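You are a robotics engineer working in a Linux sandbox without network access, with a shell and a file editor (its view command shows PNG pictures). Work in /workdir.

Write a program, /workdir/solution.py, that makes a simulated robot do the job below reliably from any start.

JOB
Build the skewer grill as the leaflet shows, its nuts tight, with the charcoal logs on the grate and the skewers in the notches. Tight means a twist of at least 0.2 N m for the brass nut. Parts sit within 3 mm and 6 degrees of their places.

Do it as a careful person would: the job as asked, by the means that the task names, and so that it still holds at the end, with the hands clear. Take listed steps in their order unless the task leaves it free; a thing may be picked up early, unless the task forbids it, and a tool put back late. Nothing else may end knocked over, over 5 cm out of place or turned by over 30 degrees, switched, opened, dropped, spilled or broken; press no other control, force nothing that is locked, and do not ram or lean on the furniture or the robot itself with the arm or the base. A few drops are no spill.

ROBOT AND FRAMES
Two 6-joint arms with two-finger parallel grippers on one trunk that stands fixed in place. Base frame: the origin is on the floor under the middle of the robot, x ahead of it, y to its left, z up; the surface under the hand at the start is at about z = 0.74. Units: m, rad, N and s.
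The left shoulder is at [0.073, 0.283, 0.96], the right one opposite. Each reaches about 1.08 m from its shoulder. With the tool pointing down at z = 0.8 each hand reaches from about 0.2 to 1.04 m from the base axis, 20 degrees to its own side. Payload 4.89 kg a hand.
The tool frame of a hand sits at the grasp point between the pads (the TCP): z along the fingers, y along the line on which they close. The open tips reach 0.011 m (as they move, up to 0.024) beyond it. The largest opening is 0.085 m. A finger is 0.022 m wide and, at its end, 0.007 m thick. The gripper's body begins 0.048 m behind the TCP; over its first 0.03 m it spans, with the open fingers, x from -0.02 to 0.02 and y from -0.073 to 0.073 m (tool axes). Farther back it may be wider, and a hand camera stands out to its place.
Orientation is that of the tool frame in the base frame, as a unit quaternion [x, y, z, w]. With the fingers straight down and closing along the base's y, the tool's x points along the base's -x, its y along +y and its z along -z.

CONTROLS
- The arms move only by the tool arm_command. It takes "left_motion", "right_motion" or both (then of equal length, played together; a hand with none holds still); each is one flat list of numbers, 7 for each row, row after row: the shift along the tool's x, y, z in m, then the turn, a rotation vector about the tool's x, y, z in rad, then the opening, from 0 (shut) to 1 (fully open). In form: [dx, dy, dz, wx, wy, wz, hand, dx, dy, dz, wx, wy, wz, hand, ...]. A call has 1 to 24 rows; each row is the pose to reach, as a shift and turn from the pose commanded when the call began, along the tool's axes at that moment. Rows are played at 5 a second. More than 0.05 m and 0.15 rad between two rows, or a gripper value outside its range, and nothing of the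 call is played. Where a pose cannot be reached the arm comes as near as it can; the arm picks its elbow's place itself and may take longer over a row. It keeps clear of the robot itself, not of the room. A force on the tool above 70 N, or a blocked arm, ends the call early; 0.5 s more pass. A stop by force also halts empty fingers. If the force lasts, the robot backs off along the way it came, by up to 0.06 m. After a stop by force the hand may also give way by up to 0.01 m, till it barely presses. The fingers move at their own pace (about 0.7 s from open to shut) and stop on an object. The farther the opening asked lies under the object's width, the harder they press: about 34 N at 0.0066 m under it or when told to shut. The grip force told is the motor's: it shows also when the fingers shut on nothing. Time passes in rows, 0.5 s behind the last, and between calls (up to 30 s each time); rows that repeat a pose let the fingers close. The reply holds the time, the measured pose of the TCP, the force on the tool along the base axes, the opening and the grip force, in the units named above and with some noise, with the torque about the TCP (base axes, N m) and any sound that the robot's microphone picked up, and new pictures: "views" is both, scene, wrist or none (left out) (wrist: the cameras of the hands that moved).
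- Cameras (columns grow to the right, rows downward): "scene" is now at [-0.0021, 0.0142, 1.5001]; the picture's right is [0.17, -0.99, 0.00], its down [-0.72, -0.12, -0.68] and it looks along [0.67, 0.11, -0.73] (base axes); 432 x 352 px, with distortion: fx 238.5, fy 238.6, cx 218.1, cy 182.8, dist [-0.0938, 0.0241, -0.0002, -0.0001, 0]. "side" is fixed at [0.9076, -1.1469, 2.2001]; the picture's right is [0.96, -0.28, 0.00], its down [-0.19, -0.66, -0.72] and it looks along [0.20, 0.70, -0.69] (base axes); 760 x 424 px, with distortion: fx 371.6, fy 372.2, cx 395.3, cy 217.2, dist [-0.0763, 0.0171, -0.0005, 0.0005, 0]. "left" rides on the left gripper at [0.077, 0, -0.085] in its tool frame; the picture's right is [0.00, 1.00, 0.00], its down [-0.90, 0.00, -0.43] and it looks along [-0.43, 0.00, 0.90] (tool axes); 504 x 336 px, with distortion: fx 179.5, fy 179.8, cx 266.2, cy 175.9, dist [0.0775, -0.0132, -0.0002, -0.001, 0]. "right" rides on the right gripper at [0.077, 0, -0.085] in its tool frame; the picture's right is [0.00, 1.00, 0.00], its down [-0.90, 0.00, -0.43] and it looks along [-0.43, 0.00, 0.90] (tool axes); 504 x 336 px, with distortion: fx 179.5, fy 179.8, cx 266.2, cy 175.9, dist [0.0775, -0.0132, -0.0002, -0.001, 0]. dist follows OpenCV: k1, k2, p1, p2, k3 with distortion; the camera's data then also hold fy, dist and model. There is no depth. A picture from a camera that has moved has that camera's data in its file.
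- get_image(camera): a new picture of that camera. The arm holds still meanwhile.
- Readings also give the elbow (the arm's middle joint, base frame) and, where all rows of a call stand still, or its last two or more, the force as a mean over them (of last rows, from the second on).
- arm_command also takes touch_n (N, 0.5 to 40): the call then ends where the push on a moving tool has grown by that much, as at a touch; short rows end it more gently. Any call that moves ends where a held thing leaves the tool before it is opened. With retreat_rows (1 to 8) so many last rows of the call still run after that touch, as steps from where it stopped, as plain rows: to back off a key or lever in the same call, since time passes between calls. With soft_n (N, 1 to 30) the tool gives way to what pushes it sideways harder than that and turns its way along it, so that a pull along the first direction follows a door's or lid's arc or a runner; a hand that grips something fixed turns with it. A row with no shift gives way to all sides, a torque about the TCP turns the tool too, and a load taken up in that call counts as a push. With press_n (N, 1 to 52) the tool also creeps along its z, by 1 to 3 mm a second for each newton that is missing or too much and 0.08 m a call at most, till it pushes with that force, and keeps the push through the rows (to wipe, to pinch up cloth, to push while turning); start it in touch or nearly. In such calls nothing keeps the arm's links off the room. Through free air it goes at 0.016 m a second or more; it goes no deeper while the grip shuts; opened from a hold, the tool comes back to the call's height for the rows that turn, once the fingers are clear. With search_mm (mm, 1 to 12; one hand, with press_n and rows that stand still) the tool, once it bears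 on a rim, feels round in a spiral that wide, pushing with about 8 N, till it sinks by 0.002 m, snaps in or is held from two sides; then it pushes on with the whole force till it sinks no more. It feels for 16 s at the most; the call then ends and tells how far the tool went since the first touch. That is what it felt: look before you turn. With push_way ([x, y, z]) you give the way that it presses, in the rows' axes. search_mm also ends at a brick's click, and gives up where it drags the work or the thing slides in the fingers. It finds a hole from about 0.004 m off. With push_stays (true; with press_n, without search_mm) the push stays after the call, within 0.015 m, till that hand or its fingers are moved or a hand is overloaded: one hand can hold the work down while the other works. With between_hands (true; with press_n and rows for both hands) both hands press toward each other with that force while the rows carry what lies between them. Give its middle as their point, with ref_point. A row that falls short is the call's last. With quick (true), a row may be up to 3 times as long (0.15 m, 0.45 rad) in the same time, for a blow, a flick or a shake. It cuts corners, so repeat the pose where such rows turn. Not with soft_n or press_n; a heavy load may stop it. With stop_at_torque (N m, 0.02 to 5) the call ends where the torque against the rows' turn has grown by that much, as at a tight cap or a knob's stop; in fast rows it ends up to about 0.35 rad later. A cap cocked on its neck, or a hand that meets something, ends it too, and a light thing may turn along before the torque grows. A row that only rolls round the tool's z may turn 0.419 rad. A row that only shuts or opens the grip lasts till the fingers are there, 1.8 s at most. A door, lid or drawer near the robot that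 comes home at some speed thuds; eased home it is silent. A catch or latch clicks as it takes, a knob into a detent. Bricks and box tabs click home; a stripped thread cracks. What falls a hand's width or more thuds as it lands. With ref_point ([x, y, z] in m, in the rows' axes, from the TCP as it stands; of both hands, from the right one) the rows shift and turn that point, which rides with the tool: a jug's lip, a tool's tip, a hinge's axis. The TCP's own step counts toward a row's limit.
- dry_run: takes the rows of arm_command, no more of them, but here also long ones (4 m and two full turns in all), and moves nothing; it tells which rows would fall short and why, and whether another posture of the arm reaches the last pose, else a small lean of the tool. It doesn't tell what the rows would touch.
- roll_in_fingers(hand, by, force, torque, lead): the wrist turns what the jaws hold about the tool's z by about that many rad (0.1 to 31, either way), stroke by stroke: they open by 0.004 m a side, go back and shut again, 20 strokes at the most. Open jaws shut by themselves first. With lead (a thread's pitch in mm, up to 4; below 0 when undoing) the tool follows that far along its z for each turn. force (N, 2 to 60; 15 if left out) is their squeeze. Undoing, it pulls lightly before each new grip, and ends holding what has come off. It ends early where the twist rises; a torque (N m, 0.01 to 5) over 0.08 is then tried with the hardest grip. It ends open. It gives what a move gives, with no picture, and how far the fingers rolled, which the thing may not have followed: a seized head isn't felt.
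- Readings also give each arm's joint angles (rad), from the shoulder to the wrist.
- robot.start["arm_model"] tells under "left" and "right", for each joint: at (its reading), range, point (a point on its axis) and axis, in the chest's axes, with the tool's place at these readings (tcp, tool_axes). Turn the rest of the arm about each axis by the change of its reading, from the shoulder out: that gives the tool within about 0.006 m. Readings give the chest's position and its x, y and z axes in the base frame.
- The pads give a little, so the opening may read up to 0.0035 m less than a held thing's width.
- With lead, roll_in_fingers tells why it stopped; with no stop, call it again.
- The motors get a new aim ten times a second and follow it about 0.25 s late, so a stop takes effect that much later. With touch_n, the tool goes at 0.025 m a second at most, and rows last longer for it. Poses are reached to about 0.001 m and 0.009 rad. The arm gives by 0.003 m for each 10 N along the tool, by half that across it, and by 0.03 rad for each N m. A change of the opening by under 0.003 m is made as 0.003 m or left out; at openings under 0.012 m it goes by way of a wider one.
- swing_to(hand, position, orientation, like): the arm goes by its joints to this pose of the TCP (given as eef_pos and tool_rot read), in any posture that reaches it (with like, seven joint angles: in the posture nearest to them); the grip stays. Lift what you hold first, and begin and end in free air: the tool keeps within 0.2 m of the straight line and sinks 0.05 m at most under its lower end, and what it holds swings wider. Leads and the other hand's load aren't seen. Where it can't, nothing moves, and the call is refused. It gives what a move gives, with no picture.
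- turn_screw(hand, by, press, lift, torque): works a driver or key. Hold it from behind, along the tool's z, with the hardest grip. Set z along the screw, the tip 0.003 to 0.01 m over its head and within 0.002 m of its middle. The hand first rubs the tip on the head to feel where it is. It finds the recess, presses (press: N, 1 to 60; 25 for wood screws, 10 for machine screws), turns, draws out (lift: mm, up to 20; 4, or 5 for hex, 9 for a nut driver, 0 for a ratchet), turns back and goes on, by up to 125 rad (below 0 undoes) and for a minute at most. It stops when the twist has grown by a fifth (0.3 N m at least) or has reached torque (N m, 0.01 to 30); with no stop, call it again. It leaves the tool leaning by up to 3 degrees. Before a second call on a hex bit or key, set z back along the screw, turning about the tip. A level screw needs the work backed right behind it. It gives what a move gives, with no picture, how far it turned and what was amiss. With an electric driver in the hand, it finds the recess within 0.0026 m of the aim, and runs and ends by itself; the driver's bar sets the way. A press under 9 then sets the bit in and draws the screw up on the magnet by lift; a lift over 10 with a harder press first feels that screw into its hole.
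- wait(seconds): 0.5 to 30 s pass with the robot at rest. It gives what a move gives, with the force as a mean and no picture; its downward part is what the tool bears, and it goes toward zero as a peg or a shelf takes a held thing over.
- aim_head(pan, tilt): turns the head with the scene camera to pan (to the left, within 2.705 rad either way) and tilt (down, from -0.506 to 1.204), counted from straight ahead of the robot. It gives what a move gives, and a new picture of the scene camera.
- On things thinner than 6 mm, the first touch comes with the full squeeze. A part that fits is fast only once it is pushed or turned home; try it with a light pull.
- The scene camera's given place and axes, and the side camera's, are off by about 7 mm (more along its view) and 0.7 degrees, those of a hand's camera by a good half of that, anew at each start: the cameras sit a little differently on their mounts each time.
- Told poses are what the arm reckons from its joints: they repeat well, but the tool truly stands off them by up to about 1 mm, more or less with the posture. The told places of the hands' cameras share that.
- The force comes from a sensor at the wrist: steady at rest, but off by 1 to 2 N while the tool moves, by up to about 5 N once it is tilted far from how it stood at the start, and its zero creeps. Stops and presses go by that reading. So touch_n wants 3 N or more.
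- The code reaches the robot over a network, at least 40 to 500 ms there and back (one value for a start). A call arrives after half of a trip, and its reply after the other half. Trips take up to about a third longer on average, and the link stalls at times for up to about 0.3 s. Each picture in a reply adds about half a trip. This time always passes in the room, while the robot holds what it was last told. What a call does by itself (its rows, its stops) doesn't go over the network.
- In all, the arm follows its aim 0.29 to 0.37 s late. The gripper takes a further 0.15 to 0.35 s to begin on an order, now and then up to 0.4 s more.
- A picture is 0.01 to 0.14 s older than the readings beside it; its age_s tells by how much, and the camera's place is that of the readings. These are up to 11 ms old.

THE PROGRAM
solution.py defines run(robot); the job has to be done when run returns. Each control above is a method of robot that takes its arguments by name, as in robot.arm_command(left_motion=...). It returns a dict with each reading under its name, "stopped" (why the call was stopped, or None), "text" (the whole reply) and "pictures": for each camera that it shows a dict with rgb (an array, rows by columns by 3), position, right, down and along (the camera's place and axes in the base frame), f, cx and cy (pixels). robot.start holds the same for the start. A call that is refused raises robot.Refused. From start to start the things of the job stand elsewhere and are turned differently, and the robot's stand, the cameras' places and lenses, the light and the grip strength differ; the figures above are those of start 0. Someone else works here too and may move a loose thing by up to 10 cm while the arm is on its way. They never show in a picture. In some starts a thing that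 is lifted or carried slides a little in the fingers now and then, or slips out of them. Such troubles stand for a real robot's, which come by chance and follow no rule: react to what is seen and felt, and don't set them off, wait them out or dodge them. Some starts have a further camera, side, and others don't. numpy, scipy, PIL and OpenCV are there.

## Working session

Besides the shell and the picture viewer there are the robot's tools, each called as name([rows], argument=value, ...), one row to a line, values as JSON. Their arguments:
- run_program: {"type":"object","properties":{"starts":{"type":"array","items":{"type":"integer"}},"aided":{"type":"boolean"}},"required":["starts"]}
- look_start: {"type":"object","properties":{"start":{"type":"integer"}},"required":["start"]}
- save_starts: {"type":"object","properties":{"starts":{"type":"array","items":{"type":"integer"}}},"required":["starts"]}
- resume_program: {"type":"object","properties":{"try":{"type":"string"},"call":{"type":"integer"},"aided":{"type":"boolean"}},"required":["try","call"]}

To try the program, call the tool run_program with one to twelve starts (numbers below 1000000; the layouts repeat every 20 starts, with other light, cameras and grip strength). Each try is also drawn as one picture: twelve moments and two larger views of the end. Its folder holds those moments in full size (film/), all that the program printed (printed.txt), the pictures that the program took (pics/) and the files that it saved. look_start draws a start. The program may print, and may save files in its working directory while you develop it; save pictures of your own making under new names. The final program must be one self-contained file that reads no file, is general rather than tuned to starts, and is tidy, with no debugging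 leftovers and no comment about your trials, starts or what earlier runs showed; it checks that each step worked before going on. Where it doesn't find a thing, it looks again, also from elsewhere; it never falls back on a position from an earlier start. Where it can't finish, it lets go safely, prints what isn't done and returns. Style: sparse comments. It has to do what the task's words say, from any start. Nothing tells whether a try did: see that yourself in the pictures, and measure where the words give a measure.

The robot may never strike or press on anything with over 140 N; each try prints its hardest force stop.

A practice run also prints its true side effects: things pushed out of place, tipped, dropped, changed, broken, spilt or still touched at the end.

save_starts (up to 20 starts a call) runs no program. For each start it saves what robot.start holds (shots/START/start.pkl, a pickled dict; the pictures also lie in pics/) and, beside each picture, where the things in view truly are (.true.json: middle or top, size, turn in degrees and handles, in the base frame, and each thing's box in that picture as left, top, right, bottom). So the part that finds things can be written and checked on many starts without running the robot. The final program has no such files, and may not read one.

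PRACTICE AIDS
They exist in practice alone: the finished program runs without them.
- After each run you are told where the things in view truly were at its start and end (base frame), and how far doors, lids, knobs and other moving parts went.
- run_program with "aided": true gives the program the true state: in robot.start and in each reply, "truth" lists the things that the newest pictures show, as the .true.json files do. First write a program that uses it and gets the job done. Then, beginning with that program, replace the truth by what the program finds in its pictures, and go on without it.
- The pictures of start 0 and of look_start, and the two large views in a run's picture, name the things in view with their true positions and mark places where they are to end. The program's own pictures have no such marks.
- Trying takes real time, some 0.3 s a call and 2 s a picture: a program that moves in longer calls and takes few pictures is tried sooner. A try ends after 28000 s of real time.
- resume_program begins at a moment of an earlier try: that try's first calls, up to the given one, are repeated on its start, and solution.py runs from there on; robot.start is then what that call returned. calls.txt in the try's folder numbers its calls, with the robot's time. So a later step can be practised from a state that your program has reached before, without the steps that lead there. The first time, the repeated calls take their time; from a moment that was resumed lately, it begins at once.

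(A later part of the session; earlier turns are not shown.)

```bash
cd /workdir && cat dev/ed.py build.py dev/footer.py dev/lib.py dev/mkresume.py; ls dev runs
```

```text
def sub(f,a,b,n=1):
    f='/workdir/src/'+{10:'10_shapes',20:'20_views',30:'30_find',35:'35_hunt',45:'45_grips',40:'40_arm',50:'50_job'}[f]+'.py'
    s=open(f).read(); assert s.count(a)>=1,(f,a); assert n==0 or s.count(a)==1,('many',a); open(f,'w').write(s.replace(a,b))
def between(f,a,b,new):
    """Replaces from the start of a up to the start of b (None: the end)."""
    f='/workdir/src/'+{10:'10_shapes',20:'20_views',30:'30_find',35:'35_hunt',45:'45_grips',40:'40_arm',50:'50_job'}[f]+'.py'
    s=open(f).read(); assert s.count(a)==1,(s.count(a),a); i=s.index(a); j=len(s) if b is None else s.index(b,i+1)
    open(f,'w').write(s[:i]+new+s[j:])
import glob,sys
s=''.join(open(f).read() for f in sorted(glob.glob('/workdir/src/[0-9]*.py')))
if 'final' in sys.argv: s=''.join(l for l in s.splitlines(True) if '#DBG' not in l)
else: s+=open('/workdir/dev/footer.py').read()
for f in sys.argv[1:]:
    if f.endswith('.py'): s+=open(f).read()
open('/workdir/solution.py','w').write(s)


# ======== development harness (not in the final program)
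import pickle, time, traceback
np.set_printoptions(precision=2, suppress=True, linewidth=200)
NOTES, CALLS = [], []
def note(*a):
    s = '%d ' % len(CALLS) + ' '.join('%.3g' % x if isinstance(x, (float, np.floating)) else ' '.join('%.1f' % y for y in x).join('[]') if isinstance(x, np.ndarray) and x.ndim == 1 else str(x) for x in a)
    NOTES.append(s.replace("the force on the tool changed by as much as was asked; the commanded pose now lies on the row's line, as far along as the tool got", 'TOUCH').replace('stopped in row', 'row'))
def extra(reply):
    known = ('t:', 'left_', 'right_', 'left joints', 'right joints', 'chest', 'head pan')
    return ' / '.join(l for l in reply['text'].split('\n') if not l.startswith(known))[:400]
def slim(r):
    r = dict(r)
    if r.get('pictures'): r['pictures'] = {c: {k: v for k, v in p.items() if k != 'rgb'} for c, p in r['pictures'].items() if c in ('left', 'right')}
    return r
JOBS, SNAPS = [], {}
_init = Job.__init__
def _init2(s, *a): JOBS.append(s); _init(s, *a)
Job.__init__ = _init2
def state(job):
    f = lambda t: (t.kind, t.T.copy())
    return dict(fixtures={k: f(t) for k, t in job.fixtures.items()}, loose=[f(t) for t in job.loose], placed={k: f(t) for k, t in job.placed.items()},
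        held={a.side: (f(a.held), a.hold.copy()) for a in job.arms if a.held}, cams={a.side: (a.camera.mount, a.camera.error.copy(), a.camera.blue) for a in job.arms},
        table=job.table, active=job.active.side, frame_began=job.frame_began, failures=list(job.failures))
class Logged:
    def __init__(s, robot): s.r, s.start, s.Refused = robot, robot.start, robot.Refused
    def __getattr__(s, name):
        def call(**kw):
            if JOBS: SNAPS[len(CALLS)] = state(JOBS[0])
            try: rep = getattr(s.r, name)(**kw)
            except s.Refused as e:
                CALLS.append((name, kw, str(e))); note('REFUSED', name, e); raise
            CALLS.append((name, kw, slim(rep)))
            x = extra(rep)
            if any(w in x for w in ('sound', 'short', 'reach', 'left the')): note('TEXT', x)
            return rep
        return call
_run = run
def run(robot):
    try: _run(Logged(robot))
    except Exception: note(traceback.format_exc()); print(traceback.format_exc()[-120:])
    finally:
        open('notes.txt', 'w').write('\n'.join(NOTES) + '\n')
        if 'REPLAY' not in globals(): pickle.dump((slim(robot.start), CALLS), open('log.pkl', 'wb')); pickle.dump(SNAPS, open('states.pkl', 'wb'))
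import sys,glob,time
sys.path.insert(0,'/workdir/dev')
exec(''.join(open(f).read() for f in sorted(glob.glob('/workdir/src/[0-9]*.py'))))
from data import *
def tool_of(rep,side):
    T=pose(rep[side+'_eef_pos']); T[:3,:3]=Rotation.from_quat(rep[side+'_tool_rot']).as_matrix(); return T
def views_of(L,tags,cams):
    out=[]
    for tag,rep in L:
        if tag in tags:
            for s in ('left','right'):
                if s in rep.get('pictures',{}):
                    v=View(cams[s],rep['pictures'][s],tool_of(rep,s),rep[s+'_opening']); v.side=s; v.tag=tag; out.append(v)
    return out
def true_things(L):
    out=[]
    for t in truth(L):
        k=KIND[t['name']]; c=t['centre']; y=np.radians(t['yaw'])
        if k in('log','skewer'): y+=np.pi/2
        out.append(Thing(k,pose((c[0],c[1],TABLE+(0.019 if k=='skewer' else 0)),y)))
    return out
def draw(v,things,k=3,crop=None,mask=False,gamma=0.7,meas=False):
    im=((v.rgb[:,:,::-1]/255.)**gamma*255).astype(np.uint8)
    if mask: im[v.free==0]//=2
    im=cv2.resize(im,None,fx=k,fy=k,interpolation=cv2.INTER_CUBIC)
    g=gradient_of(v)
    for t in things:
        e=Edges(t,v,g,things)
        if not len(e.points): continue
        uv=v.project(apply(t.T,e.points))
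        for p,r in zip(uv,e.rim):
            x,y=((p+0.5)*k-0.5).round().astype(int)
            if 0<=y<im.shape[0] and 0<=x<im.shape[1]: im[y:y+1+(k>3),x:x+1+(k>3)]=(0,0,255) if r else (0,255,0)
    if crop is not None: im=im[int(crop[1]*k):int(crop[3]*k),int(crop[0]*k):int(crop[2]*k)]
    return im
def tile(ims,cols,out='a.png'):
    H=max(i.shape[0] for i in ims);W=max(i.shape[1] for i in ims)
    ims=[cv2.copyMakeBorder(i,0,H-i.shape[0]+2,0,W-i.shape[1]+2,0) for i in ims]
    while len(ims)%cols: ims.append(np.zeros_like(ims[0]))
    cv2.imwrite('/workdir/view/'+out,np.vstack([np.hstack(ims[i:i+cols]) for i in range(0,len(ims),cols)]))
np.set_printoptions(precision=2,suppress=True,linewidth=170)
def unpack(s):
    c=Camera(); c.error=s[2]; return View(c,s[1],s[3],s[4]),Thing(*s[5]),[Thing(*t[:2]) for t in s[6]]
import replay as RP, pickle, os
def cams_of(run,ncal=23):
    f=f'/workdir/dev/cache_{run}.pkl'
    if not os.path.exists(f):
        G,job=RP.replay(run,ncal,'/workdir/solution.py')
        pickle.dump(({a.side:(a.camera.mount,a.camera.error,a.camera.blue) for a in job.arms},[(t.kind,t.T) for t in job.scene()]),open(f,'wb'))
    d,sc=pickle.load(open(f,'rb')); cams={}
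    for s,(m,e,b) in d.items(): cams[s]=Camera(m); cams[s].error=e; cams[s].blue=b
    return cams,[Thing(*t[:2]) for t in sc]
def view_at(run,n,cams,_c={}):
    if run not in _c: _c[run]=RP.load(run)[1]
    r=RP.filled(_c[run][n-1][2]); s=[s for s in('left','right') if s in r['pictures']][0]
    v=View(cams[s],r['pictures'][s],tool_of(r,s),r[s+'_opening']); v.reply=r; return v
LOG=[]
def note(*a): LOG.append(a)
COL={'frame':(60,60,60),'leaflet':(200,200,200),'board':(230,230,230),'grate':(120,120,120),'log':(0,0,0),'long brick':(120,180,210),'short brick':(60,60,200),'rail':(160,160,160),'nut':(0,200,255),'skewer':(50,120,220)}
def plan(job,k=600,label=''):
    im=np.full((int(0.95*k),int(1.5*k),3),255,np.uint8); px=lambda p:np.stack([(0.8-p[...,1])*k,(1.25-p[...,0])*k],-1).astype(np.int32)
    cv2.fillPoly(im,[px(job.table)],(240,210,180))
    for t in job.scene():
        if t.kind=='skewer':
            for s in t.shape.solids: cv2.fillConvexPoly(im,cv2.convexHull(px(apply(t.T,s))),COL[t.kind])
        else: cv2.fillPoly(im,[px(t.footprint())],COL[t.kind])
    for a in job.arms: cv2.circle(im,tuple(px(a.base[:2]).tolist()),int(0.945*k),(0,150,0))
    cv2.putText(im,label,(5,20),0,0.7,(0,0,0),2)
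    return im
class Snap:
    """State at call n of a run (needs snap.py): .view .things .frame .held .placed .loose"""
    _c={}
    def __init__(s,run,n,when='before',side=None):
        old=os.path.exists(f'/workdir/runs/{run}/snaps.pkl')
        if run not in s._c: s._c[run]=(RP.load(run)[1],pickle.load(open(f'/workdir/runs/{run}/'+('snaps' if old else 'states')+'.pkl','rb')))
        calls,snaps=s._c[run]; st=s.st=(snaps[n].get(when) or snaps[n]['before']) if old else snaps[n-1 if when=='before' or n not in snaps else n]
        r=s.reply=RP.filled(calls[n-1][2]); s.cams={}
        for k,(m,e,b) in st['cams'].items(): s.cams[k]=Camera(m); s.cams[k].error=e; s.cams[k].blue=b
        s.views=[View(s.cams[k],r['pictures'][k],tool_of(r,k),r[k+'_opening']) for k in('left','right') if k in r['pictures']]
        s.view=s.views[0] if s.views else None
        s.fixtures={k:Thing(*t[:2]) for k,t in st['fixtures'].items()}; s.frame=s.fixtures.get('frame')
        s.loose=[Thing(*t[:2]) for t in st['loose']]; s.placed={k:Thing(*t[:2]) for k,t in st['placed'].items()}
        s.held=next((Thing(*t[:2]) for t,h in st['held'].values()),None)
        for k,(t,h) in st['held'].items(): s.held.T=tool_of(r,k)@h; s.hold=h
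        s.things=[*s.fixtures.values(),*s.loose,*s.placed.values()]+[s.held]*(s.held is not None)
def raw(v,k=2,crop=None,gamma=0.7): return draw(v,[],k,crop,gamma=gamma)
def job_at(run,n,when='before'):
    """A Job in the state of call n, with the active arm reading that call's reply (no robot behind it)."""
    s=Snap(run,n,when)
    class R: pass
    R.start=RP.filled(RP.load(run)[0]) if run not in job_at.st else job_at.st[run]; job_at.st[run]=R.start
    j=Job(R); j.fixtures,j.loose,j.placed,j.table=s.fixtures,s.loose,s.placed,s.st['table']; j.frame_began=s.st.get('frame_began',s.frame.T[:3,3])
    for a in j.arms:
        a.camera=s.cams[a.side]; a.read(s.reply)
        if a.side in s.st['held']: a.held,a.hold=s.held,s.hold
        if a.side==s.st['active']: j.active=a
    return j
job_at.st={}
def views_at(run,ns,cams):
    out=[]
    for n in ns:
        for v in Snap(run,n).views: v.camera=next(c for c in cams if np.allclose(c.mount,v.camera.mount,atol=1e-9)) if not isinstance(cams,dict) else v.camera; out.append(v)
    return out
def show_log():
    for a in LOG: print(' '.join('%.3g' % x if isinstance(x, (float, np.floating)) else ' '.join('%.1f' % y for y in x).join('[]') if isinstance(x, np.ndarray) and x.ndim == 1 else str(x) for x in a)[:230])
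    LOG.clear()
"""mkresume.py RUN N [extra add-ons]: builds solution.py that goes on from the state after call N of RUN."""
import sys,pickle,base64,subprocess
run,n=sys.argv[1],int(sys.argv[2])
start=pickle.load(open(f'/workdir/runs/{run}/log.pkl','rb'))[0]; st=pickle.load(open(f'/workdir/runs/{run}/states.pkl','rb'))[n]
blob=base64.b64encode(pickle.dumps((start,st))).decode()
open('/workdir/dev/resume.py','w').write(f'''
import base64
_START, _ST = pickle.loads(base64.b64decode("{blob}"))
for _p in _START['pictures'].values(): _p['rgb'] = np.zeros((336, 504, 3), np.uint8)
def _init3(s, robot):
    now = robot.start; robot.start = _START; _init2(s, robot); robot.start = now
    s.fixtures = {{k: Thing(*t) for k, t in _ST['fixtures'].items()}}; s.loose = [Thing(*t) for t in _ST['loose']]
    s.placed = {{k: Thing(*t) for k, t in _ST['placed'].items()}}; s.table, s.frame_began, s.failures = _ST['table'], _ST['frame_began'], _ST['failures']
    for a in s.arms:
        _, a.camera.error, a.camera.blue = _ST['cams'][a.side]; a.read(dict(now, pictures=None)); a.grip = a.opening
        if a.side in _ST['held']: a.held, a.hold, a.grip = Thing(*_ST['held'][a.side][0]), _ST['held'][a.side][1], 0
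        if a.side == _ST['active']: s.active = a
Job.__init__ = _init3
Job.survey = lambda s: None
''')
subprocess.run(['python3','/workdir/build.py','dev/resume.py',*sys.argv[3:]],cwd='/workdir')
dev:
a.txt
b.txt
ba.py
ba2.py
base0.py
base1.py
cache_008_start0.pkl
cache_008_start2.pkl
cache_008_start3.pkl
cache_008_start5.pkl
cols.pkl
data.py
drops.py
ed.py
exp_skewer.py
fit0.pkl
fit1.pkl
fit10.pkl
fit11.pkl
fit12.pkl
fit13.pkl
fit14.pkl
fit15.pkl
fit16.pkl
fit17.pkl
fit18.pkl
fit19.pkl
fit2.pkl
fit3.pkl
fit4.pkl
fit5.pkl
fit6.pkl
fit7.pkl
fit8.pkl
fit9.pkl
fits.pkl
footer.py
held_008_start0.pkl
held_008_start2.pkl
held_008_start5.pkl
lib.py
mkresume.py
noscrew.py
rect.py
replay.py
resume.py
short.py
slips.py
snap.py
src_v1
src_v2
src_v3
state0.pkl
state1.pkl
state10.pkl
state11.pkl
state12.pkl
state13.pkl
state14.pkl
state15.pkl
state16.pkl
state17.pkl
state18.pkl
state19.pkl
state2.pkl
state3.pkl
state4.pkl
state5.pkl
state6.pkl
state7.pkl
state8.pkl
state9.pkl
t1.py
t10.py
t11.py
t12.py
t13.py
t14.py
t2.py
t3.py
t4.py
t5.py
t6.py
t7.py
t8.py
t9.py
u1.py
u2.py
u3.py
u4.py
u5.py
u6.py
u7.py
u8.py
u9.py
v1.py
v2.py
v3.py
w1.py
w2.py
w3.py
w4.py
w5.py
w6.py
x1.py
x2.py
x3.py
x4.py
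x5.py
x6.py

runs:
002_start8
003_start0
005_start0
005_start1
005_start2
005_start3
005_start4
005_start5
005_start6
005_start7
005_start8
005_start9
006_start10
006_start11
006_start12
006_start13
006_start14
006_start15
006_start16
006_start17
006_start18
006_start19
007_start0
007_start3
008_start0
008_start2
008_start3
008_start5
009_start0
009_start1
009_start14
009_start3
010_start0
010_start11
010_start14
010_start17
010_start4
010_start6
010_start7
010_start9
011_start11
011_start14
011_start16
011_start2
011_start5
011_start8
012_start8
013_start8
014_start5
015_start11
016_start2
017_start2
018_start100
018_start101
018_start103
018_start104
018_start106
018_start107
018_start109
018_start110
019_start109
019_start110
020_start106
020_start110
```

```bash
cd /workdir && for s in 100 106; do echo "== $s"; grep "TROUBLE\|UNPLACED\|shift\|TEXT\|REFUSED\|slide" runs/018_start$s/notes.txt | cut -c1-210; done
```

```text
== 100
221 TROUBLE the nut does not sit in the fingers as it should [753.5 212.6 892.0]
258 TEXT row 5 (left hand): the held thing left the tool; the commanded pose is now the measured one
258 TROUBLE the nut has slipped out of the fingers [604.5 317.6 902.6]
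278 TROUBLE the nut lies the other way up [626.8 310.8 793.6]
282 shift nut [628.0 310.8 747.1] up [0.0 0.0 -100.0] to [603.4 86.1 755.1] [48.0 85.5 -19.8] 13.6 0.313 left w 25 55 tool [1.5 42.2 -90.6]
289 TEXT heard: thud / row 19 (left hand): the held thing left the tool; the commanded pose is now the measured one
289 TROUBLE the nut has slipped out of the fingers [608.2 96.0 868.4]
295 TROUBLE the nut lies the other way up [638.8 125.4 793.5]
299 shift nut [640.5 124.8 747.1] up [0.0 0.0 -100.0] to [603.4 86.1 755.1] [48.0 85.5 -19.8] 13.6 0.313 left w 25 55 tool [23.6 35.1 -90.6]
306 TEXT row 5 (left hand): the held thing left the tool; the commanded pose is now the measured one
306 TROUBLE the nut has slipped out of the fingers [632.3 118.8 903.5]
316 TEXT heard: thud / row 8 (left hand): the held thing left the tool; the commanded pose is now the measured one
316 TROUBLE the nut has slipped out of the fingers [662.3 -34.2 902.4]
324 TROUBLE the nut lies the other way up [644.6 118.5 793.9]
328 shift nut [645.4 118.1 747.1] up [-0.0 0.0 -100.0] to [631.7 86.7 755.1] [26.5 -94.4 -19.8] 13.6 0.339 left w 25 55 tool [4.6 -42.0 -90.6]
336 TEXT heard: thud / row 6 (left hand): the held thing left the tool; the commanded pose is now the measured one
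336 TROUBLE the nut has slipped out of the fingers [640.0 125.7 903.9]
436 UNPLACED skewer (23, 0, 91.0, 1.5707963267948966)
454 UNPLACED skewer (-69, 0, 91.0, 1.5707963267948966)
454 UNPLACED skewer (23, 0, 91.0, 1.5707963267948966)
== 106
76 TEXT heard: thud / row 12 (left hand): the held thing left the tool; the commanded pose is now the measured one
76 TROUBLE the log has slipped out of the fingers [740.7 204.6 904.5]
188 TEXT heard: thud / row 11 (left hand): the held thing left the tool; the commanded pose is now the measured one
188 TROUBLE the short brick has slipped out of the fingers [614.7 439.3 934.7]
262 TROUBLE the nut did not run down its stud [804.9 259.8 869.7]
283 TEXT heard: thud / row 10 (left hand): the held thing left the tool; the commanded pose is now the measured one
283 TROUBLE the nut has slipped out of the fingers [679.5 130.7 902.7]
325 shift nut [633.2 65.6 747.1] up [-0.0 0.0 100.0] to [540.0 -10.0 740.0] [0.0 0.0 100.0] 1.96 0.0424 right w 25 37 tool [15.1 14.3 -97.8]
438 UNPLACED skewer (23, 0, 91.0, 1.5707963267948966)
454 UNPLACED skewer (69, 0, 91.0, 1.5707963267948966)
454 UNPLACED skewer (23, 0, 91.0, 1.5707963267948966)
```

```bash
cd /workdir && cat dev/exp_skewer.py dev/x4.py dev/x5.py dev/x6.py dev/noscrew.py dev/short.py; cat runs/020_start110/notes.txt | cut -c1-200 | tail -30
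```

```text
Job.calibrate = lambda *a: None
VARIANTS = [(0, 0.0195, 0.04), (0, 0.0185, 0.04), (0, 0.0170, 0.04), (0, 0.0150, 0.04)]
def _build(self):
    self.survey()
    skewers = sorted([t for t in self.loose if t.kind == 'skewer'], key=lambda t: -t.middle[1])
    arm = self.arms[1]
    for part, (shift, ask, wide) in zip(skewers, VARIANTS):
        T = min((turn @ pinch(s * shift, 4 if shift else 22, 5, 0) for turn in turns_of('skewer') for s in (1, -1)), key=lambda T: abs(arm.posture(part.T @ T)[2]) + arm.strain(part.T @ T) * 3)
        self.travel(arm, raised(part.T @ T, 0.08), look=True, grip=wide); self.sight_loose(arm, part)
        arm.move(raised(part.T @ T, 0.035), look=True); self.sight_loose(arm, part)
        arm.move(raised(part.T @ T, 0.01)); arm.feel(part.T @ T, 6)
        out = []
        for k in range(4):
            arm.move(grip=ask); r = CALLS[-1][2]; out.append('%.1f/%.0f' % (r['right_opening'] * 1000, r['right_grip_force']))
            if k == 0: out.append('(then %.0f)' % self.robot.wait(seconds=1)['right_grip_force'])
            arm.move(grip=wide)
        print(shift, ask, ' '.join(out))
        arm.move(raised(arm.T, 0.08))
Job.build = _build
import pickle,sys,numpy as np,glob,os
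for d in sys.argv[1:]:
    run=os.path.basename(d)
    if not os.path.exists(d+'/log.pkl') or not os.path.exists(d+'/notes.txt'): continue
    calls=pickle.load(open(d+'/log.pkl','rb'))[1]; L=open(d+'/notes.txt').read().split('\n'); kind=None; out=[]
    for l in L:
        w=l.split()
        if len(w)>2 and w[1] in('choose','shift'): kind=w[2]; where=w[3:5]
        if len(w)>2 and w[1]=='shut' and kind=='skewer':
            n=int(w[0]); side='left' if 'left_motion' in calls[n-1][1] else 'right'
            out.append('%s %.1f/%.0f/%.0f'%(where[1],calls[n-1][2][side+'_opening']*1000,calls[n-1][2][side+'_grip_force'],max(c[2][side+'_grip_force'] for c in calls[n-1:n+5] if isinstance(c[2],dict))))
    if out: print(run,' | '.join(out))
from lib import *
run=sys.argv[1]; ims=[]
for n in map(int,sys.argv[2:]):
    s=Snap(run,n)
    for v in s.views:
        im=draw(v,s.things,1); cv2.putText(im,str(n),(5,20),0,0.7,(0,255,255),2); ims.append(im)
tile(ims,3)
import pickle,sys,numpy as np
from scipy.spatial.transform import Rotation as R
np.set_printoptions(precision=1,suppress=True,linewidth=170)
calls=pickle.load(open(f'/workdir/runs/{sys.argv[1]}/log.pkl','rb'))[1]
for n in range(int(sys.argv[2]),int(sys.argv[3])+1):
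    name,kw,r=calls[n-1]
    for side in('left','right'):
        if side+'_motion' in kw or kw.get('hand')==side:
            m=np.reshape(kw.get(side+'_motion',np.zeros(7)),(-1,7)); o={k:v for k,v in kw.items() if 'motion' not in k and k!='views'}
            s=f'{n} {side} {len(m)} rows first {m[0,:6]*1000} last {m[-1,:6]*1000} {o}'
            if isinstance(r,dict): s+=f"\n      t {r['t']:.0f} pos {np.array(r[side+'_eef_pos'])*1000} yaw {np.degrees(np.arctan2(*(-R.from_quat(r[side+'_tool_rot']).as_matrix()[1::-1,0]))):.0f} F {np.array(r[side+'_force'])} open {r[side+'_opening']*1000:.1f} {(r['stopped'] or '')[:60]}"
            else: s+=' REFUSED'
            print(s)

Job.screw = lambda self, arm: None
STEPS = 7
10     confirmed [('leaflet', 984, -153, 877, 0.86), ('leaflet', 1055, -14, 876, 0.38)]
10     confirmed [('frame', 710, -60, 805, 0.77)]
10     confirmed [('board', 739, -444, 744, 0.67)]
10     confirmed [('grate', 583, -260, 749, 0.9), ('grate', 815, -438, 757, 0.35), ('grate', 656, -426, 757, 0.37)]
10     confirmed [('rail', 480, -14, 751, 0.91), ('rail', 539, -60, 751, 0.83), ('rail', 767, -343, 759, 0.39), ('rail', 643, -381, 759, 0.43)]
10     confirmed [('short brick', 746, 397, 770, 0.95), ('short brick', 638, 468, 770, 0.9), ('short brick', 744, 405, 770, 0.43)]
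10     confirmed [('long brick', 860, 279, 770, 0.9), ('long brick', 692, 184, 770, 0.94), ('long brick', 498, 371, 770, 0.95), ('long brick', 520, 207, 770, 0.98)]
10     confirmed [('log', 621, 346, 754, 0.89), ('log', 567, 320, 754, 0.86), ('log', 689, 329, 754, 0.89), ('log', 911, -722, 754, 0.44)]
10     confirmed [('skewer', 745, -406, 759, 0.76), ('skewer', 751, -355, 759, 0.76), ('skewer', 739, -457, 759, 0.76), ('skewer', 733, -506, 759, 0.78), ('skewer', 718, -425, 759, 0.38)]
10     point 0.576 0.327 5 3
10     point 0.57 0.319 8 10
10     point 0.511 0.331 9 5
10     point 0.602 0.37 7 5
10     confirmed [('nut', 582, -148, 747, 0.89), ('nut', 604, -67, 747, 0.87), ('nut', 865, 95, 747, 0.87), ('nut', 814, -114, 747, 0.87)]
13     point 0.31 0.616 6 8
13     point 0.332 0.599 13 11
13     point 0.323 0.644 8 12
13     point 0.31 0.624 8 10
14   part [1.2 0.4 0.0 -0.0 -0.0 -3.1] 0.862
15   part [-0.1 -0.5 -0.0 -0.0 0.0 -4.6] 0.872
29   part [0.6 -0.4 0.0 -0.0 -0.0 0.2] 0.867
30   part [0.4 0.3 0.0 -0.0 0.0 -0.1] 0.897
44   part [1.0 0.1 0.0 -0.0 -0.0 2.7] 0.852
45   part [0.2 0.6 -0.0 0.0 0.0 -1.8] 0.827
59   part [1.4 0.3 0.0 0.0 -0.0 1.7] 0.867
60   part [-0.3 0.7 -0.0 -0.0 0.0 -1.3] 0.84
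```

```bash
cd /workdir && awk '$1>=212 && $1<=345' runs/018_start100/notes.txt | grep -v "hunt\|stays\|confirmed" | cut -c1-190
```

```text
213   frame [-0.0 -0.2 0.8 0.0 -0.0 0.4] 0.811
213   sits log (-70.5, 0) [0.4 0.0 0.0 -0.1 0.1 1.7] 0.909
213   sits log (70.5, 0) [0.0 0.4 -0.0 -0.1 -0.1 -2.3] 0.886
213   sits log (0, 0) [0.4 -0.1 0.0 -0.0 0.0 -0.9] 0.912
213   sits rail (0, 58.0) [-0.2 -0.1 0.4 -0.7 -1.0 3.2] 0.883
213   sits rail (0, -58.0) [1.0 -0.2 0.1 0.2 -0.4 -3.1] 0.873
213 choose nut [672.5 236.4] (135.2, 58.0) 0.0253 left lean 0 gcost 0 open 55 roll 0
214   part [0.2 -1.5 0.0 -0.0 -0.0 -194.2] 0.854
215   part [-0.0 0.0 0.0 -0.0 -0.0 170.0] 0.875
217   part [0.5 -0.5 0.0 -0.0 0.0 306.5] 0.979
218   shut 24.5 [-0.2 -0.2 0.6] [-0.3 -0.1 0.2 -3.8 -2.4 303.0]
218   gripped [-0.0 0.1 -0.0 -0.0 -0.0 -0.0]
219   held [-0.0 -0.0 -0.0 -0.0 -0.0 0.0] 1 F [0.3 0.2 -0.4] open 24.5
220   held [-0.0 0.0 -13.9 0.0 0.0 0.0] 0.356 F [0.4 0.0 0.3] open 23.9
220   frame [-0.0 -0.2 -0.2 -0.0 0.0 0.5] 0.761
221   held [-0.0 -0.0 -0.0 0.0 0.0 0.0] 0.323 F [0.9 -0.3 0.1] open 23.9
221 TROUBLE the nut does not sit in the fingers as it should [753.5 212.6 892.0]
224   laid [0.2 0.1 -14.6 3.8 0.2 2.7]
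232   frame [0.3 0.2 -0.5 0.0 -0.0 1.0] 0.836
235   frame [-0.0 0.1 0.3 -0.0 0.0 -0.6] 0.819
235   sits log (-70.5, 0) [0.5 -0.0 0.0 -0.0 0.1 2.3] 0.925
235   sits log (70.5, 0) [0.9 0.3 -0.1 -0.1 -0.0 -2.6] 0.884
235   sits log (0, 0) [0.5 -0.1 -0.0 -0.0 -0.1 1.2] 0.9
235   sits rail (0, 58.0) [-0.2 0.1 0.2 -0.7 -1.0 3.5] 0.907
235   sits rail (0, -58.0) [1.1 -0.5 -0.1 -0.2 -1.6 -2.2] 0.875
235 choose nut [658.5 -70.2] (135.2, 58.0) 0.0148 left lean 0 gcost 0 open 55 roll 0
236   part [0.6 -0.5 -0.0 -0.0 -0.0 181.7] 0.875
237   part [0.3 -0.1 -0.0 -0.0 -0.0 -104.4] 0.875
239   part [0.3 -0.2 -0.0 -0.0 -0.0 308.1] 0.958
240   shut 24.5 [0.1 0.5 0.4] [-0.2 -0.2 -0.3 4.0 -2.0 310.2]
240   gripped [0.1 0.1 -0.0 -0.0 -0.0 -0.0]
241   held [-0.0 -0.0 0.0 -0.0 -0.0 0.0] 1 F [0.7 -0.4 -0.6] open 24.5
242   held [-0.0 -0.0 0.0 -0.0 -0.0 -0.0] 0.964 F [-0.1 -0.4 -0.1] open 24.5
242   frame [0.1 -0.5 0.2 0.0 0.0 1.3] 0.866
243   held [-0.0 -0.0 0.0 -0.0 -0.0 -0.0] 1 F [0.3 -0.2 0.1] open 24.5
243   frame [-0.3 -0.1 -0.0 -0.0 0.0 -0.3] 0.885
245   off [0.2 -0.3 15.9 -1.1 1.7 0.0] (0, 0, 0)
246   in row 5 (left hand): TOUCH [0.3 0.1 5.7 -0.1 -0.1 0.0] [-0.7 -0.2 1.2]
247   screw None 18.5 866 [0.0 -0.3 0.0] 37.3
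248   screw None 34.2 864 [0.2 -0.3 -0.4] 37.3
249   screw the twist at the wrist rose to the torque asked for 38.1 863 [-0.1 0.0 -0.3] 36.4
251 choose nut [594.3 321.5] (135.2, -58.0) 0.166 left lean 0 gcost 0 open 55 roll 0
252   part [-0.2 -1.4 0.0 0.0 -0.0 -310.6] 0.917
253   part [0.4 -0.3 0.0 -0.0 0.0 401.9] 0.938
255   part [0.7 -0.2 0.0 -0.0 -0.0 23.1] 0.938
256   shut 24.8 [-0.2 -0.3 0.4] [0.5 -0.7 -0.3 -2.2 1.8 21.1]
256   gripped [0.0 0.1 0.0 -0.0 -0.0 0.0]
257   held [-0.0 0.0 -0.0 0.0 0.0 0.0] 1 F [-0.4 -0.5 -0.5] open 24.8
258 TEXT row 5 (left hand): the held thing left the tool; the commanded pose is now the measured one
258 TROUBLE the nut has slipped out of the fingers [604.5 317.6 902.6]
261 choose nut [669.5 51.4] (135.2, -58.0) 0.171 left lean 0 gcost 0 open 55 roll 0
262   part [-0.5 -0.5 -0.0 -0.0 0.0 -8.7] 0.896
263   part [0.1 -0.4 -0.0 -0.0 0.0 -34.8] 0.917
265   part [-0.1 -0.3 -0.0 -0.0 0.0 99.5] 1
266   shut 23.9 [-0.5 0.7 0.0] [0.1 0.6 -0.2 1.0 5.9 98.3]
266   gripped [-0.2 0.1 -0.0 -0.0 0.0 -0.0]
267   held [-0.1 0.0 -0.0 0.0 0.0 -0.0] 1 F [-0.1 0.3 -1.1] open 23.9
268   held [0.0 -0.0 0.0 -0.0 0.0 0.0] 1 F [-0.3 -0.7 0.1] open 23.9
268   frame [0.4 0.7 -0.3 0.0 -0.0 -0.1] 0.722
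269   held [0.0 -0.0 0.0 -0.0 0.0 0.0] 0.964 F [-0.2 -0.2 0.2] open 23.9
269   frame [0.3 -0.1 -0.2 -0.0 -0.0 -0.4] 0.752
270   off [0.1 0.3 14.7 0.0 -0.0 0.0] (0, 0, 0)
271   in row 5 (left hand): TOUCH [-1.1 -0.3 5.9 1.3 6.2 0.0] [0.1 -0.4 1.8]
272   screw None 18.5 864 [-0.1 0.3 -0.2] 37.3
273   screw None 34.2 861 [0.1 0.2 0.2] 36
274   screw the twist at the wrist rose to the torque asked for 38.1 860 [0.4 -0.2 -0.2] 36
276 choose nut [627.6 311.1] (-135.2, 58.0) 0.199 left lean 0 gcost 0 open 55 roll 0
277   part [-0.7 -0.5 -0.0 -0.0 0.0 -66.4] 0.854
278   part [0.1 0.1 -0.0 -0.0 0.0 -146.9] 0.646
278 TROUBLE the nut lies the other way up [626.8 310.8 793.6]
282 shift nut [628.0 310.8 747.1] up [0.0 0.0 -100.0] to [603.4 86.1 755.1] [48.0 85.5 -19.8] 13.6 0.313 left w 25 55 tool [1.5 42.2 -90.6]
283   part [-0.4 0.2 -0.0 -0.0 -0.0 376.2] 0.867
284   part [-0.6 -1.8 -0.0 0.0 0.0 -0.8] 0.917
286   part [-0.5 -0.3 -0.0 0.0 0.0 -58.2] 0.857
287   shut 24.8 [0.1 -0.5 1.2] [0.1 0.1 0.6 22.3 -3.2 47.9]
287   gripped [-0.5 -0.3 -0.0 0.0 -0.0 -1.4]
288   held [-0.0 0.0 0.0 -0.0 -0.0 -0.1] 0.806 F [-0.2 -0.9 0.2] open 24.8
289 TEXT heard: thud / row 19 (left hand): the held thing left the tool; the commanded pose is now the measured one
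289 TROUBLE the nut has slipped out of the fingers [608.2 96.0 868.4]
293 choose nut [640.2 124.9] (-135.2, 58.0) 0.206 left lean 0 gcost 0 open 55 roll 0
294   part [-0.0 -0.6 -0.0 0.0 0.0 -121.3] 0.958
295   part [0.2 0.2 0.0 -0.0 0.0 238.0] 0.646
295 TROUBLE the nut lies the other way up [638.8 125.4 793.5]
299   frame [-0.4 -0.2 0.0 -0.0 0.0 0.1] 0.884
299 shift nut [640.5 124.8 747.1] up [0.0 0.0 -100.0] to [603.4 86.1 755.1] [48.0 85.5 -19.8] 13.6 0.313 left w 25 55 tool [23.6 35.1 -90.6]
300   part [-0.2 -0.0 0.0 -0.0 0.0 498.6] 0.833
301   part [-0.2 -0.4 -0.0 0.0 0.0 -52.4] 0.75
303   part [-0.1 -1.0 0.0 -0.0 0.0 -6.3] 0.945
304   shut 24.8 [0.2 -1.1 0.8] [1.2 0.3 0.1 2.4 -0.3 5.1]
304   gripped [-0.5 -0.4 -0.0 -0.0 -0.0 -1.4]
305   held [-0.0 0.0 0.0 -0.0 0.0 -0.1] 0.861 F [0.2 -0.6 0.4] open 24.8
306 TEXT row 5 (left hand): the held thing left the tool; the commanded pose is now the measured one
306 TROUBLE the nut has slipped out of the fingers [632.3 118.8 903.5]
309   frame [-0.1 0.2 0.5 -0.0 0.0 0.3] 0.868
309 choose nut [570.0 -10.0] (-135.2, 58.0) 0.214 left lean 0 gcost 0 open 55 roll 0
310   part [-0.7 0.2 -0.0 -0.0 -0.0 -284.3] 0.875
311   part [0.6 0.2 0.0 -0.0 0.0 -202.3] 0.896
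313   part [-0.1 0.5 0.0 0.0 0.0 -189.2] 0.938
314   shut 24.8 [-0.1 -0.3 0.4] [0.2 -0.2 -0.2 1.7 -1.0 -190.8]
314   gripped [0.1 0.0 -0.0 0.0 -0.0 -0.0]
315   held [0.0 -0.0 -0.0 0.0 -0.0 -0.0] 1 F [-0.4 -0.5 -0.9] open 24.8
316 TEXT heard: thud / row 8 (left hand): the held thing left the tool; the commanded pose is now the measured one
316 TROUBLE the nut has slipped out of the fingers [662.3 -34.2 902.4]
319   frame [0.1 -0.1 -0.7 0.0 0.0 0.3] 0.87
322   frame [-0.0 0.3 0.1 -0.0 -0.0 -1.0] 0.826
322   sits log (-70.5, 0) [0.2 -0.3 0.0 -0.1 0.1 2.1] 0.924
322   sits log (70.5, 0) [-0.5 0.3 -0.0 -0.2 -0.1 -3.8] 0.914
322   sits log (0, 0) [0.4 -0.2 0.0 -0.0 0.0 0.5] 0.92
322 choose nut [646.5 118.2] (-135.2, 58.0) 0.21 left lean 0 gcost 0 open 55 roll 0
323   part [1.5 1.3 -0.0 0.0 -0.0 -137.4] 0.875
324   part [-0.5 -0.1 -0.0 0.0 -0.0 -739.3] 0.729
324 TROUBLE the nut lies the other way up [644.6 118.5 793.9]
328   frame [0.0 -0.2 0.3 0.0 0.0 0.9] 0.854
328 shift nut [645.4 118.1 747.1] up [-0.0 0.0 -100.0] to [631.7 86.7 755.1] [26.5 -94.4 -19.8] 13.6 0.339 left w 25 55 tool [4.6 -42.0 -90.6]
330   part [0.3 -0.1 -0.0 -0.0 0.0 -418.5] 0.867
331   part [-0.5 0.1 0.0 -0.0 0.0 37.9] 0.833
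333   part [-0.6 1.2 0.0 0.0 0.0 -270.6] 0.964
334   shut 24.8 [-0.2 -0.4 0.8] [0.9 3.5 -0.3 118.1 1.5 243.2]
334   gripped [-0.3 -0.0 -0.0 -0.0 -0.0 1.5]
335   held [0.0 0.0 0.0 0.0 0.0 -0.1] 0.944 F [0.4 0.2 -0.5] open 24.8
336 TEXT heard: thud / row 6 (left hand): the held thing left the tool; the commanded pose is now the measured one
336 TROUBLE the nut has slipped out of the fingers [640.0 125.7 903.9]
339   frame [-0.0 -0.2 -0.3 -0.0 -0.0 0.6] 0.86
339 choose nut [586.2 -14.4] (-135.2, 58.0) 0.222 left lean 0 gcost 0 open 55 roll 0
340   part [-0.5 -0.1 -0.0 0.0 0.0 309.5] 0.854
341   part [-0.5 -0.1 0.0 0.0 0.0 -246.0] 0.896
343   part [-0.2 0.3 -0.0 0.0 0.0 25.7] 1
344   shut 24.5 [-0.2 -0.2 0.8] [0.3 0.2 -0.0 -0.0 0.0 29.6]
344   gripped [0.1 0.2 -0.0 0.0 0.0 -0.0]
345   held [0.0 0.0 -0.0 0.0 -0.0 -0.0] 1 F [-0.4 -0.3 -0.6] open 24.5
```

```bash
cd /workdir && awk '$1>=245 && $1<=335' runs/018_start106/notes.txt | grep -v "hunt\|stays\|confirmed" | cut -c1-190
```

```text
245   shut 23.9 [0.1 -0.2 0.0] [0.4 0.0 0.2 -3.7 -2.5 179.2]
245   gripped [0.2 -0.1 0.0 -0.0 -0.0 0.0]
246   held [-0.0 -0.0 0.0 -0.0 0.0 -0.0] 1 F [-0.5 -0.1 -1.2] open 23.9
247   held [0.0 0.0 -0.0 0.0 -0.0 0.0] 0.964 F [0.0 0.3 -0.4] open 23.9
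247   frame [0.1 -0.1 -0.4 0.0 -0.0 0.2] 0.747
248   held [0.0 0.0 -0.0 -0.0 -0.0 0.0] 0.964 F [-0.4 0.0 -0.7] open 23.9
248   frame [-0.0 0.1 -0.1 -0.0 0.0 0.9] 0.765
251   off [-0.4 -0.1 15.3 -3.5 0.1 0.0] (0, 0, 0)
252   in row 5 (left hand): TOUCH [0.2 -1.0 6.1 -3.5 2.1 0.0] [-1.3 -0.3 0.8]
253   screw None 18.3 865 [-0.3 0.0 -0.2] 36.4
254   screw None 34 862 [-0.6 0.3 0.1] 37.3
255   screw None 44.2 860 [-0.4 0.1 -0.5] 37.3
256   screw None 52.5 859 [0.0 -0.3 -0.2] 36
257   screw None 56 859 [0.0 0.5 0.2] 36.7
258   screw None 11.9 860 [0.0 0.1 0.2] 37.3
259   screw None 24.4 862 [-0.4 0.1 -0.1] 36
260   screw None 37 864 [0.2 -0.1 -0.7] 36
261   screw it has come off its thread and is still held 43.3 870 [-0.9 0.1 -0.9] 23.9
262 TROUBLE the nut did not run down its stud [804.9 259.8 869.7]
265   laid [0.3 -0.2 -2.4 2.5 0.0 2.9]
273   frame [0.0 0.4 -0.2 -0.0 -0.0 2.2] 0.799
276   frame [-0.1 0.1 0.5 0.0 0.0 -1.4] 0.817
276   sits log (-70.5, 0) [0.4 0.3 0.0 0.1 0.1 9.4] 0.888
276   sits log (0, 0) [0.9 0.1 -0.0 -0.1 0.1 7.8] 0.912
276   sits log (70.5, 0) [-0.4 0.4 -0.0 -0.0 -0.1 9.9] 0.917
276   sits rail (0, 58.0) [0.2 -0.1 0.6 -0.8 0.6 -1.3] 0.881
276   sits rail (0, -58.0) [0.9 -0.0 0.3 0.6 -0.3 -0.5] 0.849
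276 choose nut [540.2 -9.3] (135.2, -58.0) 0.0165 left lean 0 gcost 0 open 55 roll 0
277   part [0.2 -0.5 -0.0 -0.0 -0.0 139.8] 0.854
278   part [0.1 -0.6 0.0 -0.0 -0.0 217.8] 0.938
280   part [0.4 0.4 0.0 -0.0 0.0 399.0] 0.917
281   shut 23.9 [-0.3 -0.5 0.9] [0.1 0.1 -0.0 1.6 2.4 395.4]
281   gripped [0.1 0.0 -0.0 -0.0 -0.0 0.0]
282   held [0.0 0.0 -0.0 -0.0 -0.0 0.0] 1 F [-0.1 -0.5 -1.4] open 23.9
283 TEXT heard: thud / row 10 (left hand): the held thing left the tool; the commanded pose is now the measured one
283 TROUBLE the nut has slipped out of the fingers [679.5 130.7 902.7]
286   frame [-0.0 -0.4 -0.1 0.0 -0.0 2.0] 0.811
289   frame [-0.1 0.2 0.1 -0.0 -0.0 0.1] 0.81
289   sits log (-70.5, 0) [0.6 0.4 0.0 0.1 0.1 11.7] 0.903
289   sits log (0, 0) [1.1 0.1 -0.0 -0.1 -0.0 5.1] 0.909
289   sits log (70.5, 0) [-0.6 0.4 -0.0 -0.0 -0.2 9.0] 0.93
289   sits rail (0, 58.0) [0.2 0.0 0.3 -0.4 -0.2 -1.8] 0.887
289   sits rail (0, -58.0) [0.9 -0.1 0.3 0.8 -0.5 -0.7] 0.82
289 choose nut [562.8 308.0] (135.2, -58.0) 0.00712 left lean 0 gcost 0 open 55 roll 0
290   part [1.4 0.8 0.0 0.0 -0.0 -170.7] 0.875
291   part [0.1 -0.1 0.0 0.0 -0.0 8.9] 0.854
293   part [-0.0 0.5 0.0 -0.0 -0.0 92.5] 0.938
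294   shut 24.8 [-0.1 -0.6 -0.8] [0.6 0.4 -0.0 0.0 0.0 91.5]
294   gripped [-0.1 -0.0 0.0 0.0 -0.0 0.0]
295   held [-0.0 0.0 0.0 0.0 -0.0 0.0] 1 F [-0.6 -0.5 -1.3] open 24.8
296   held [-0.0 0.0 0.0 0.0 -0.0 0.0] 1 F [-0.8 -0.7 -0.9] open 24.8
296   frame [0.1 -0.3 -0.4 0.0 -0.0 0.3] 0.755
297   held [0.0 0.0 0.0 0.0 -0.0 -0.0] 0.964 F [-0.4 -0.3 -0.8] open 24.8
297   frame [0.0 -0.1 -0.2 -0.0 0.0 0.1] 0.781
301   off [-0.0 0.9 14.8 -4.2 -4.8 0.0] (0, 0, 0)
302   in row 4 (left hand): TOUCH [0.3 0.1 6.2 0.3 -4.6 0.0] [-0.1 -0.9 0.1]
303   screw None 18.3 865 [-0.5 -0.2 -1.0] 37.6
304   screw None 34 863 [-0.7 -0.6 -0.4] 37.6
305   screw the twist at the wrist rose to the torque asked for 41.6 863 [-0.7 -0.4 -1.0] 37.6
307 choose nut [644.0 -15.6] (-135.2, 58.0) 3.41 right lean 0 gcost 0 open 55 roll 0
310   part [-0.4 0.9 -0.0 0.0 0.0 -117.7] 0.833
311   part [0.0 -0.1 0.0 -0.0 -0.0 547.2] 0.818
313   part [0.0 0.0 0.0 0.0 0.0 0.0] None
314   shut 24.8 [-0.3 -0.2 -0.6] [-0.3 -0.7 -0.0 -0.6 4.0 1.8]
314   gripped [0.0 0.0 0.0 0.0 0.0 0.0]
315   held [-0.0 0.0 0.0 0.0 0.0 0.0] 0.711 F [-0.2 0.1 -1.6] open 24.8
317   held [-0.0 0.0 0.0 0.0 0.1 -0.0] 0.821 F [-0.3 -0.4 -0.8] open 24.8
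317   frame [0.1 1.0 0.8 -0.0 -0.0 -0.0] 0.846
318   held [-0.0 0.0 0.0 0.0 0.1 -0.0] 1 F [-0.4 -0.7 -0.7] open 24.8
318   frame [0.3 -0.1 -0.3 -0.0 0.0 0.5] 0.783
319   off [-0.1 -0.1 15.3 -0.9 -4.9 -0.0] (0, 0, 0)
320   in row 5 (right hand): TOUCH [-0.5 0.1 6.0 0.6 -3.5 -0.0] [-0.7 -0.5 0.8]
321   screw None 18.5 866 [-0.5 -0.3 -0.5] 38
322   screw None 34.2 864 [-0.8 -0.2 -0.8] 37.6
323   screw the twist at the wrist rose to the torque asked for 42.2 864 [-0.5 -0.1 -0.5] 36.7
325 shift nut [633.2 65.6 747.1] up [-0.0 0.0 100.0] to [540.0 -10.0 740.0] [0.0 0.0 100.0] 1.96 0.0424 right w 25 37 tool [15.1 14.3 -97.8]
326   part [0.4 -0.7 0.0 -0.0 -0.0 -81.6] 0.917
327   part [0.5 -0.2 0.0 -0.0 0.0 325.6] 0.875
329   part [0.7 -0.2 0.0 -0.0 -0.0 104.3] 0.949
330   shut 24.8 [0.1 0.1 1.1] [-0.4 0.1 -0.4 24.3 5.3 107.2]
330   gripped [0.4 0.2 0.0 -0.0 -0.0 1.1]
331   held [-0.0 -0.0 0.0 -0.0 -0.0 -0.1] 1 F [-0.9 -0.5 -1.3] open 24.8
334   laid [0.3 0.2 -0.2 0.2 1.3 -2.6]
```

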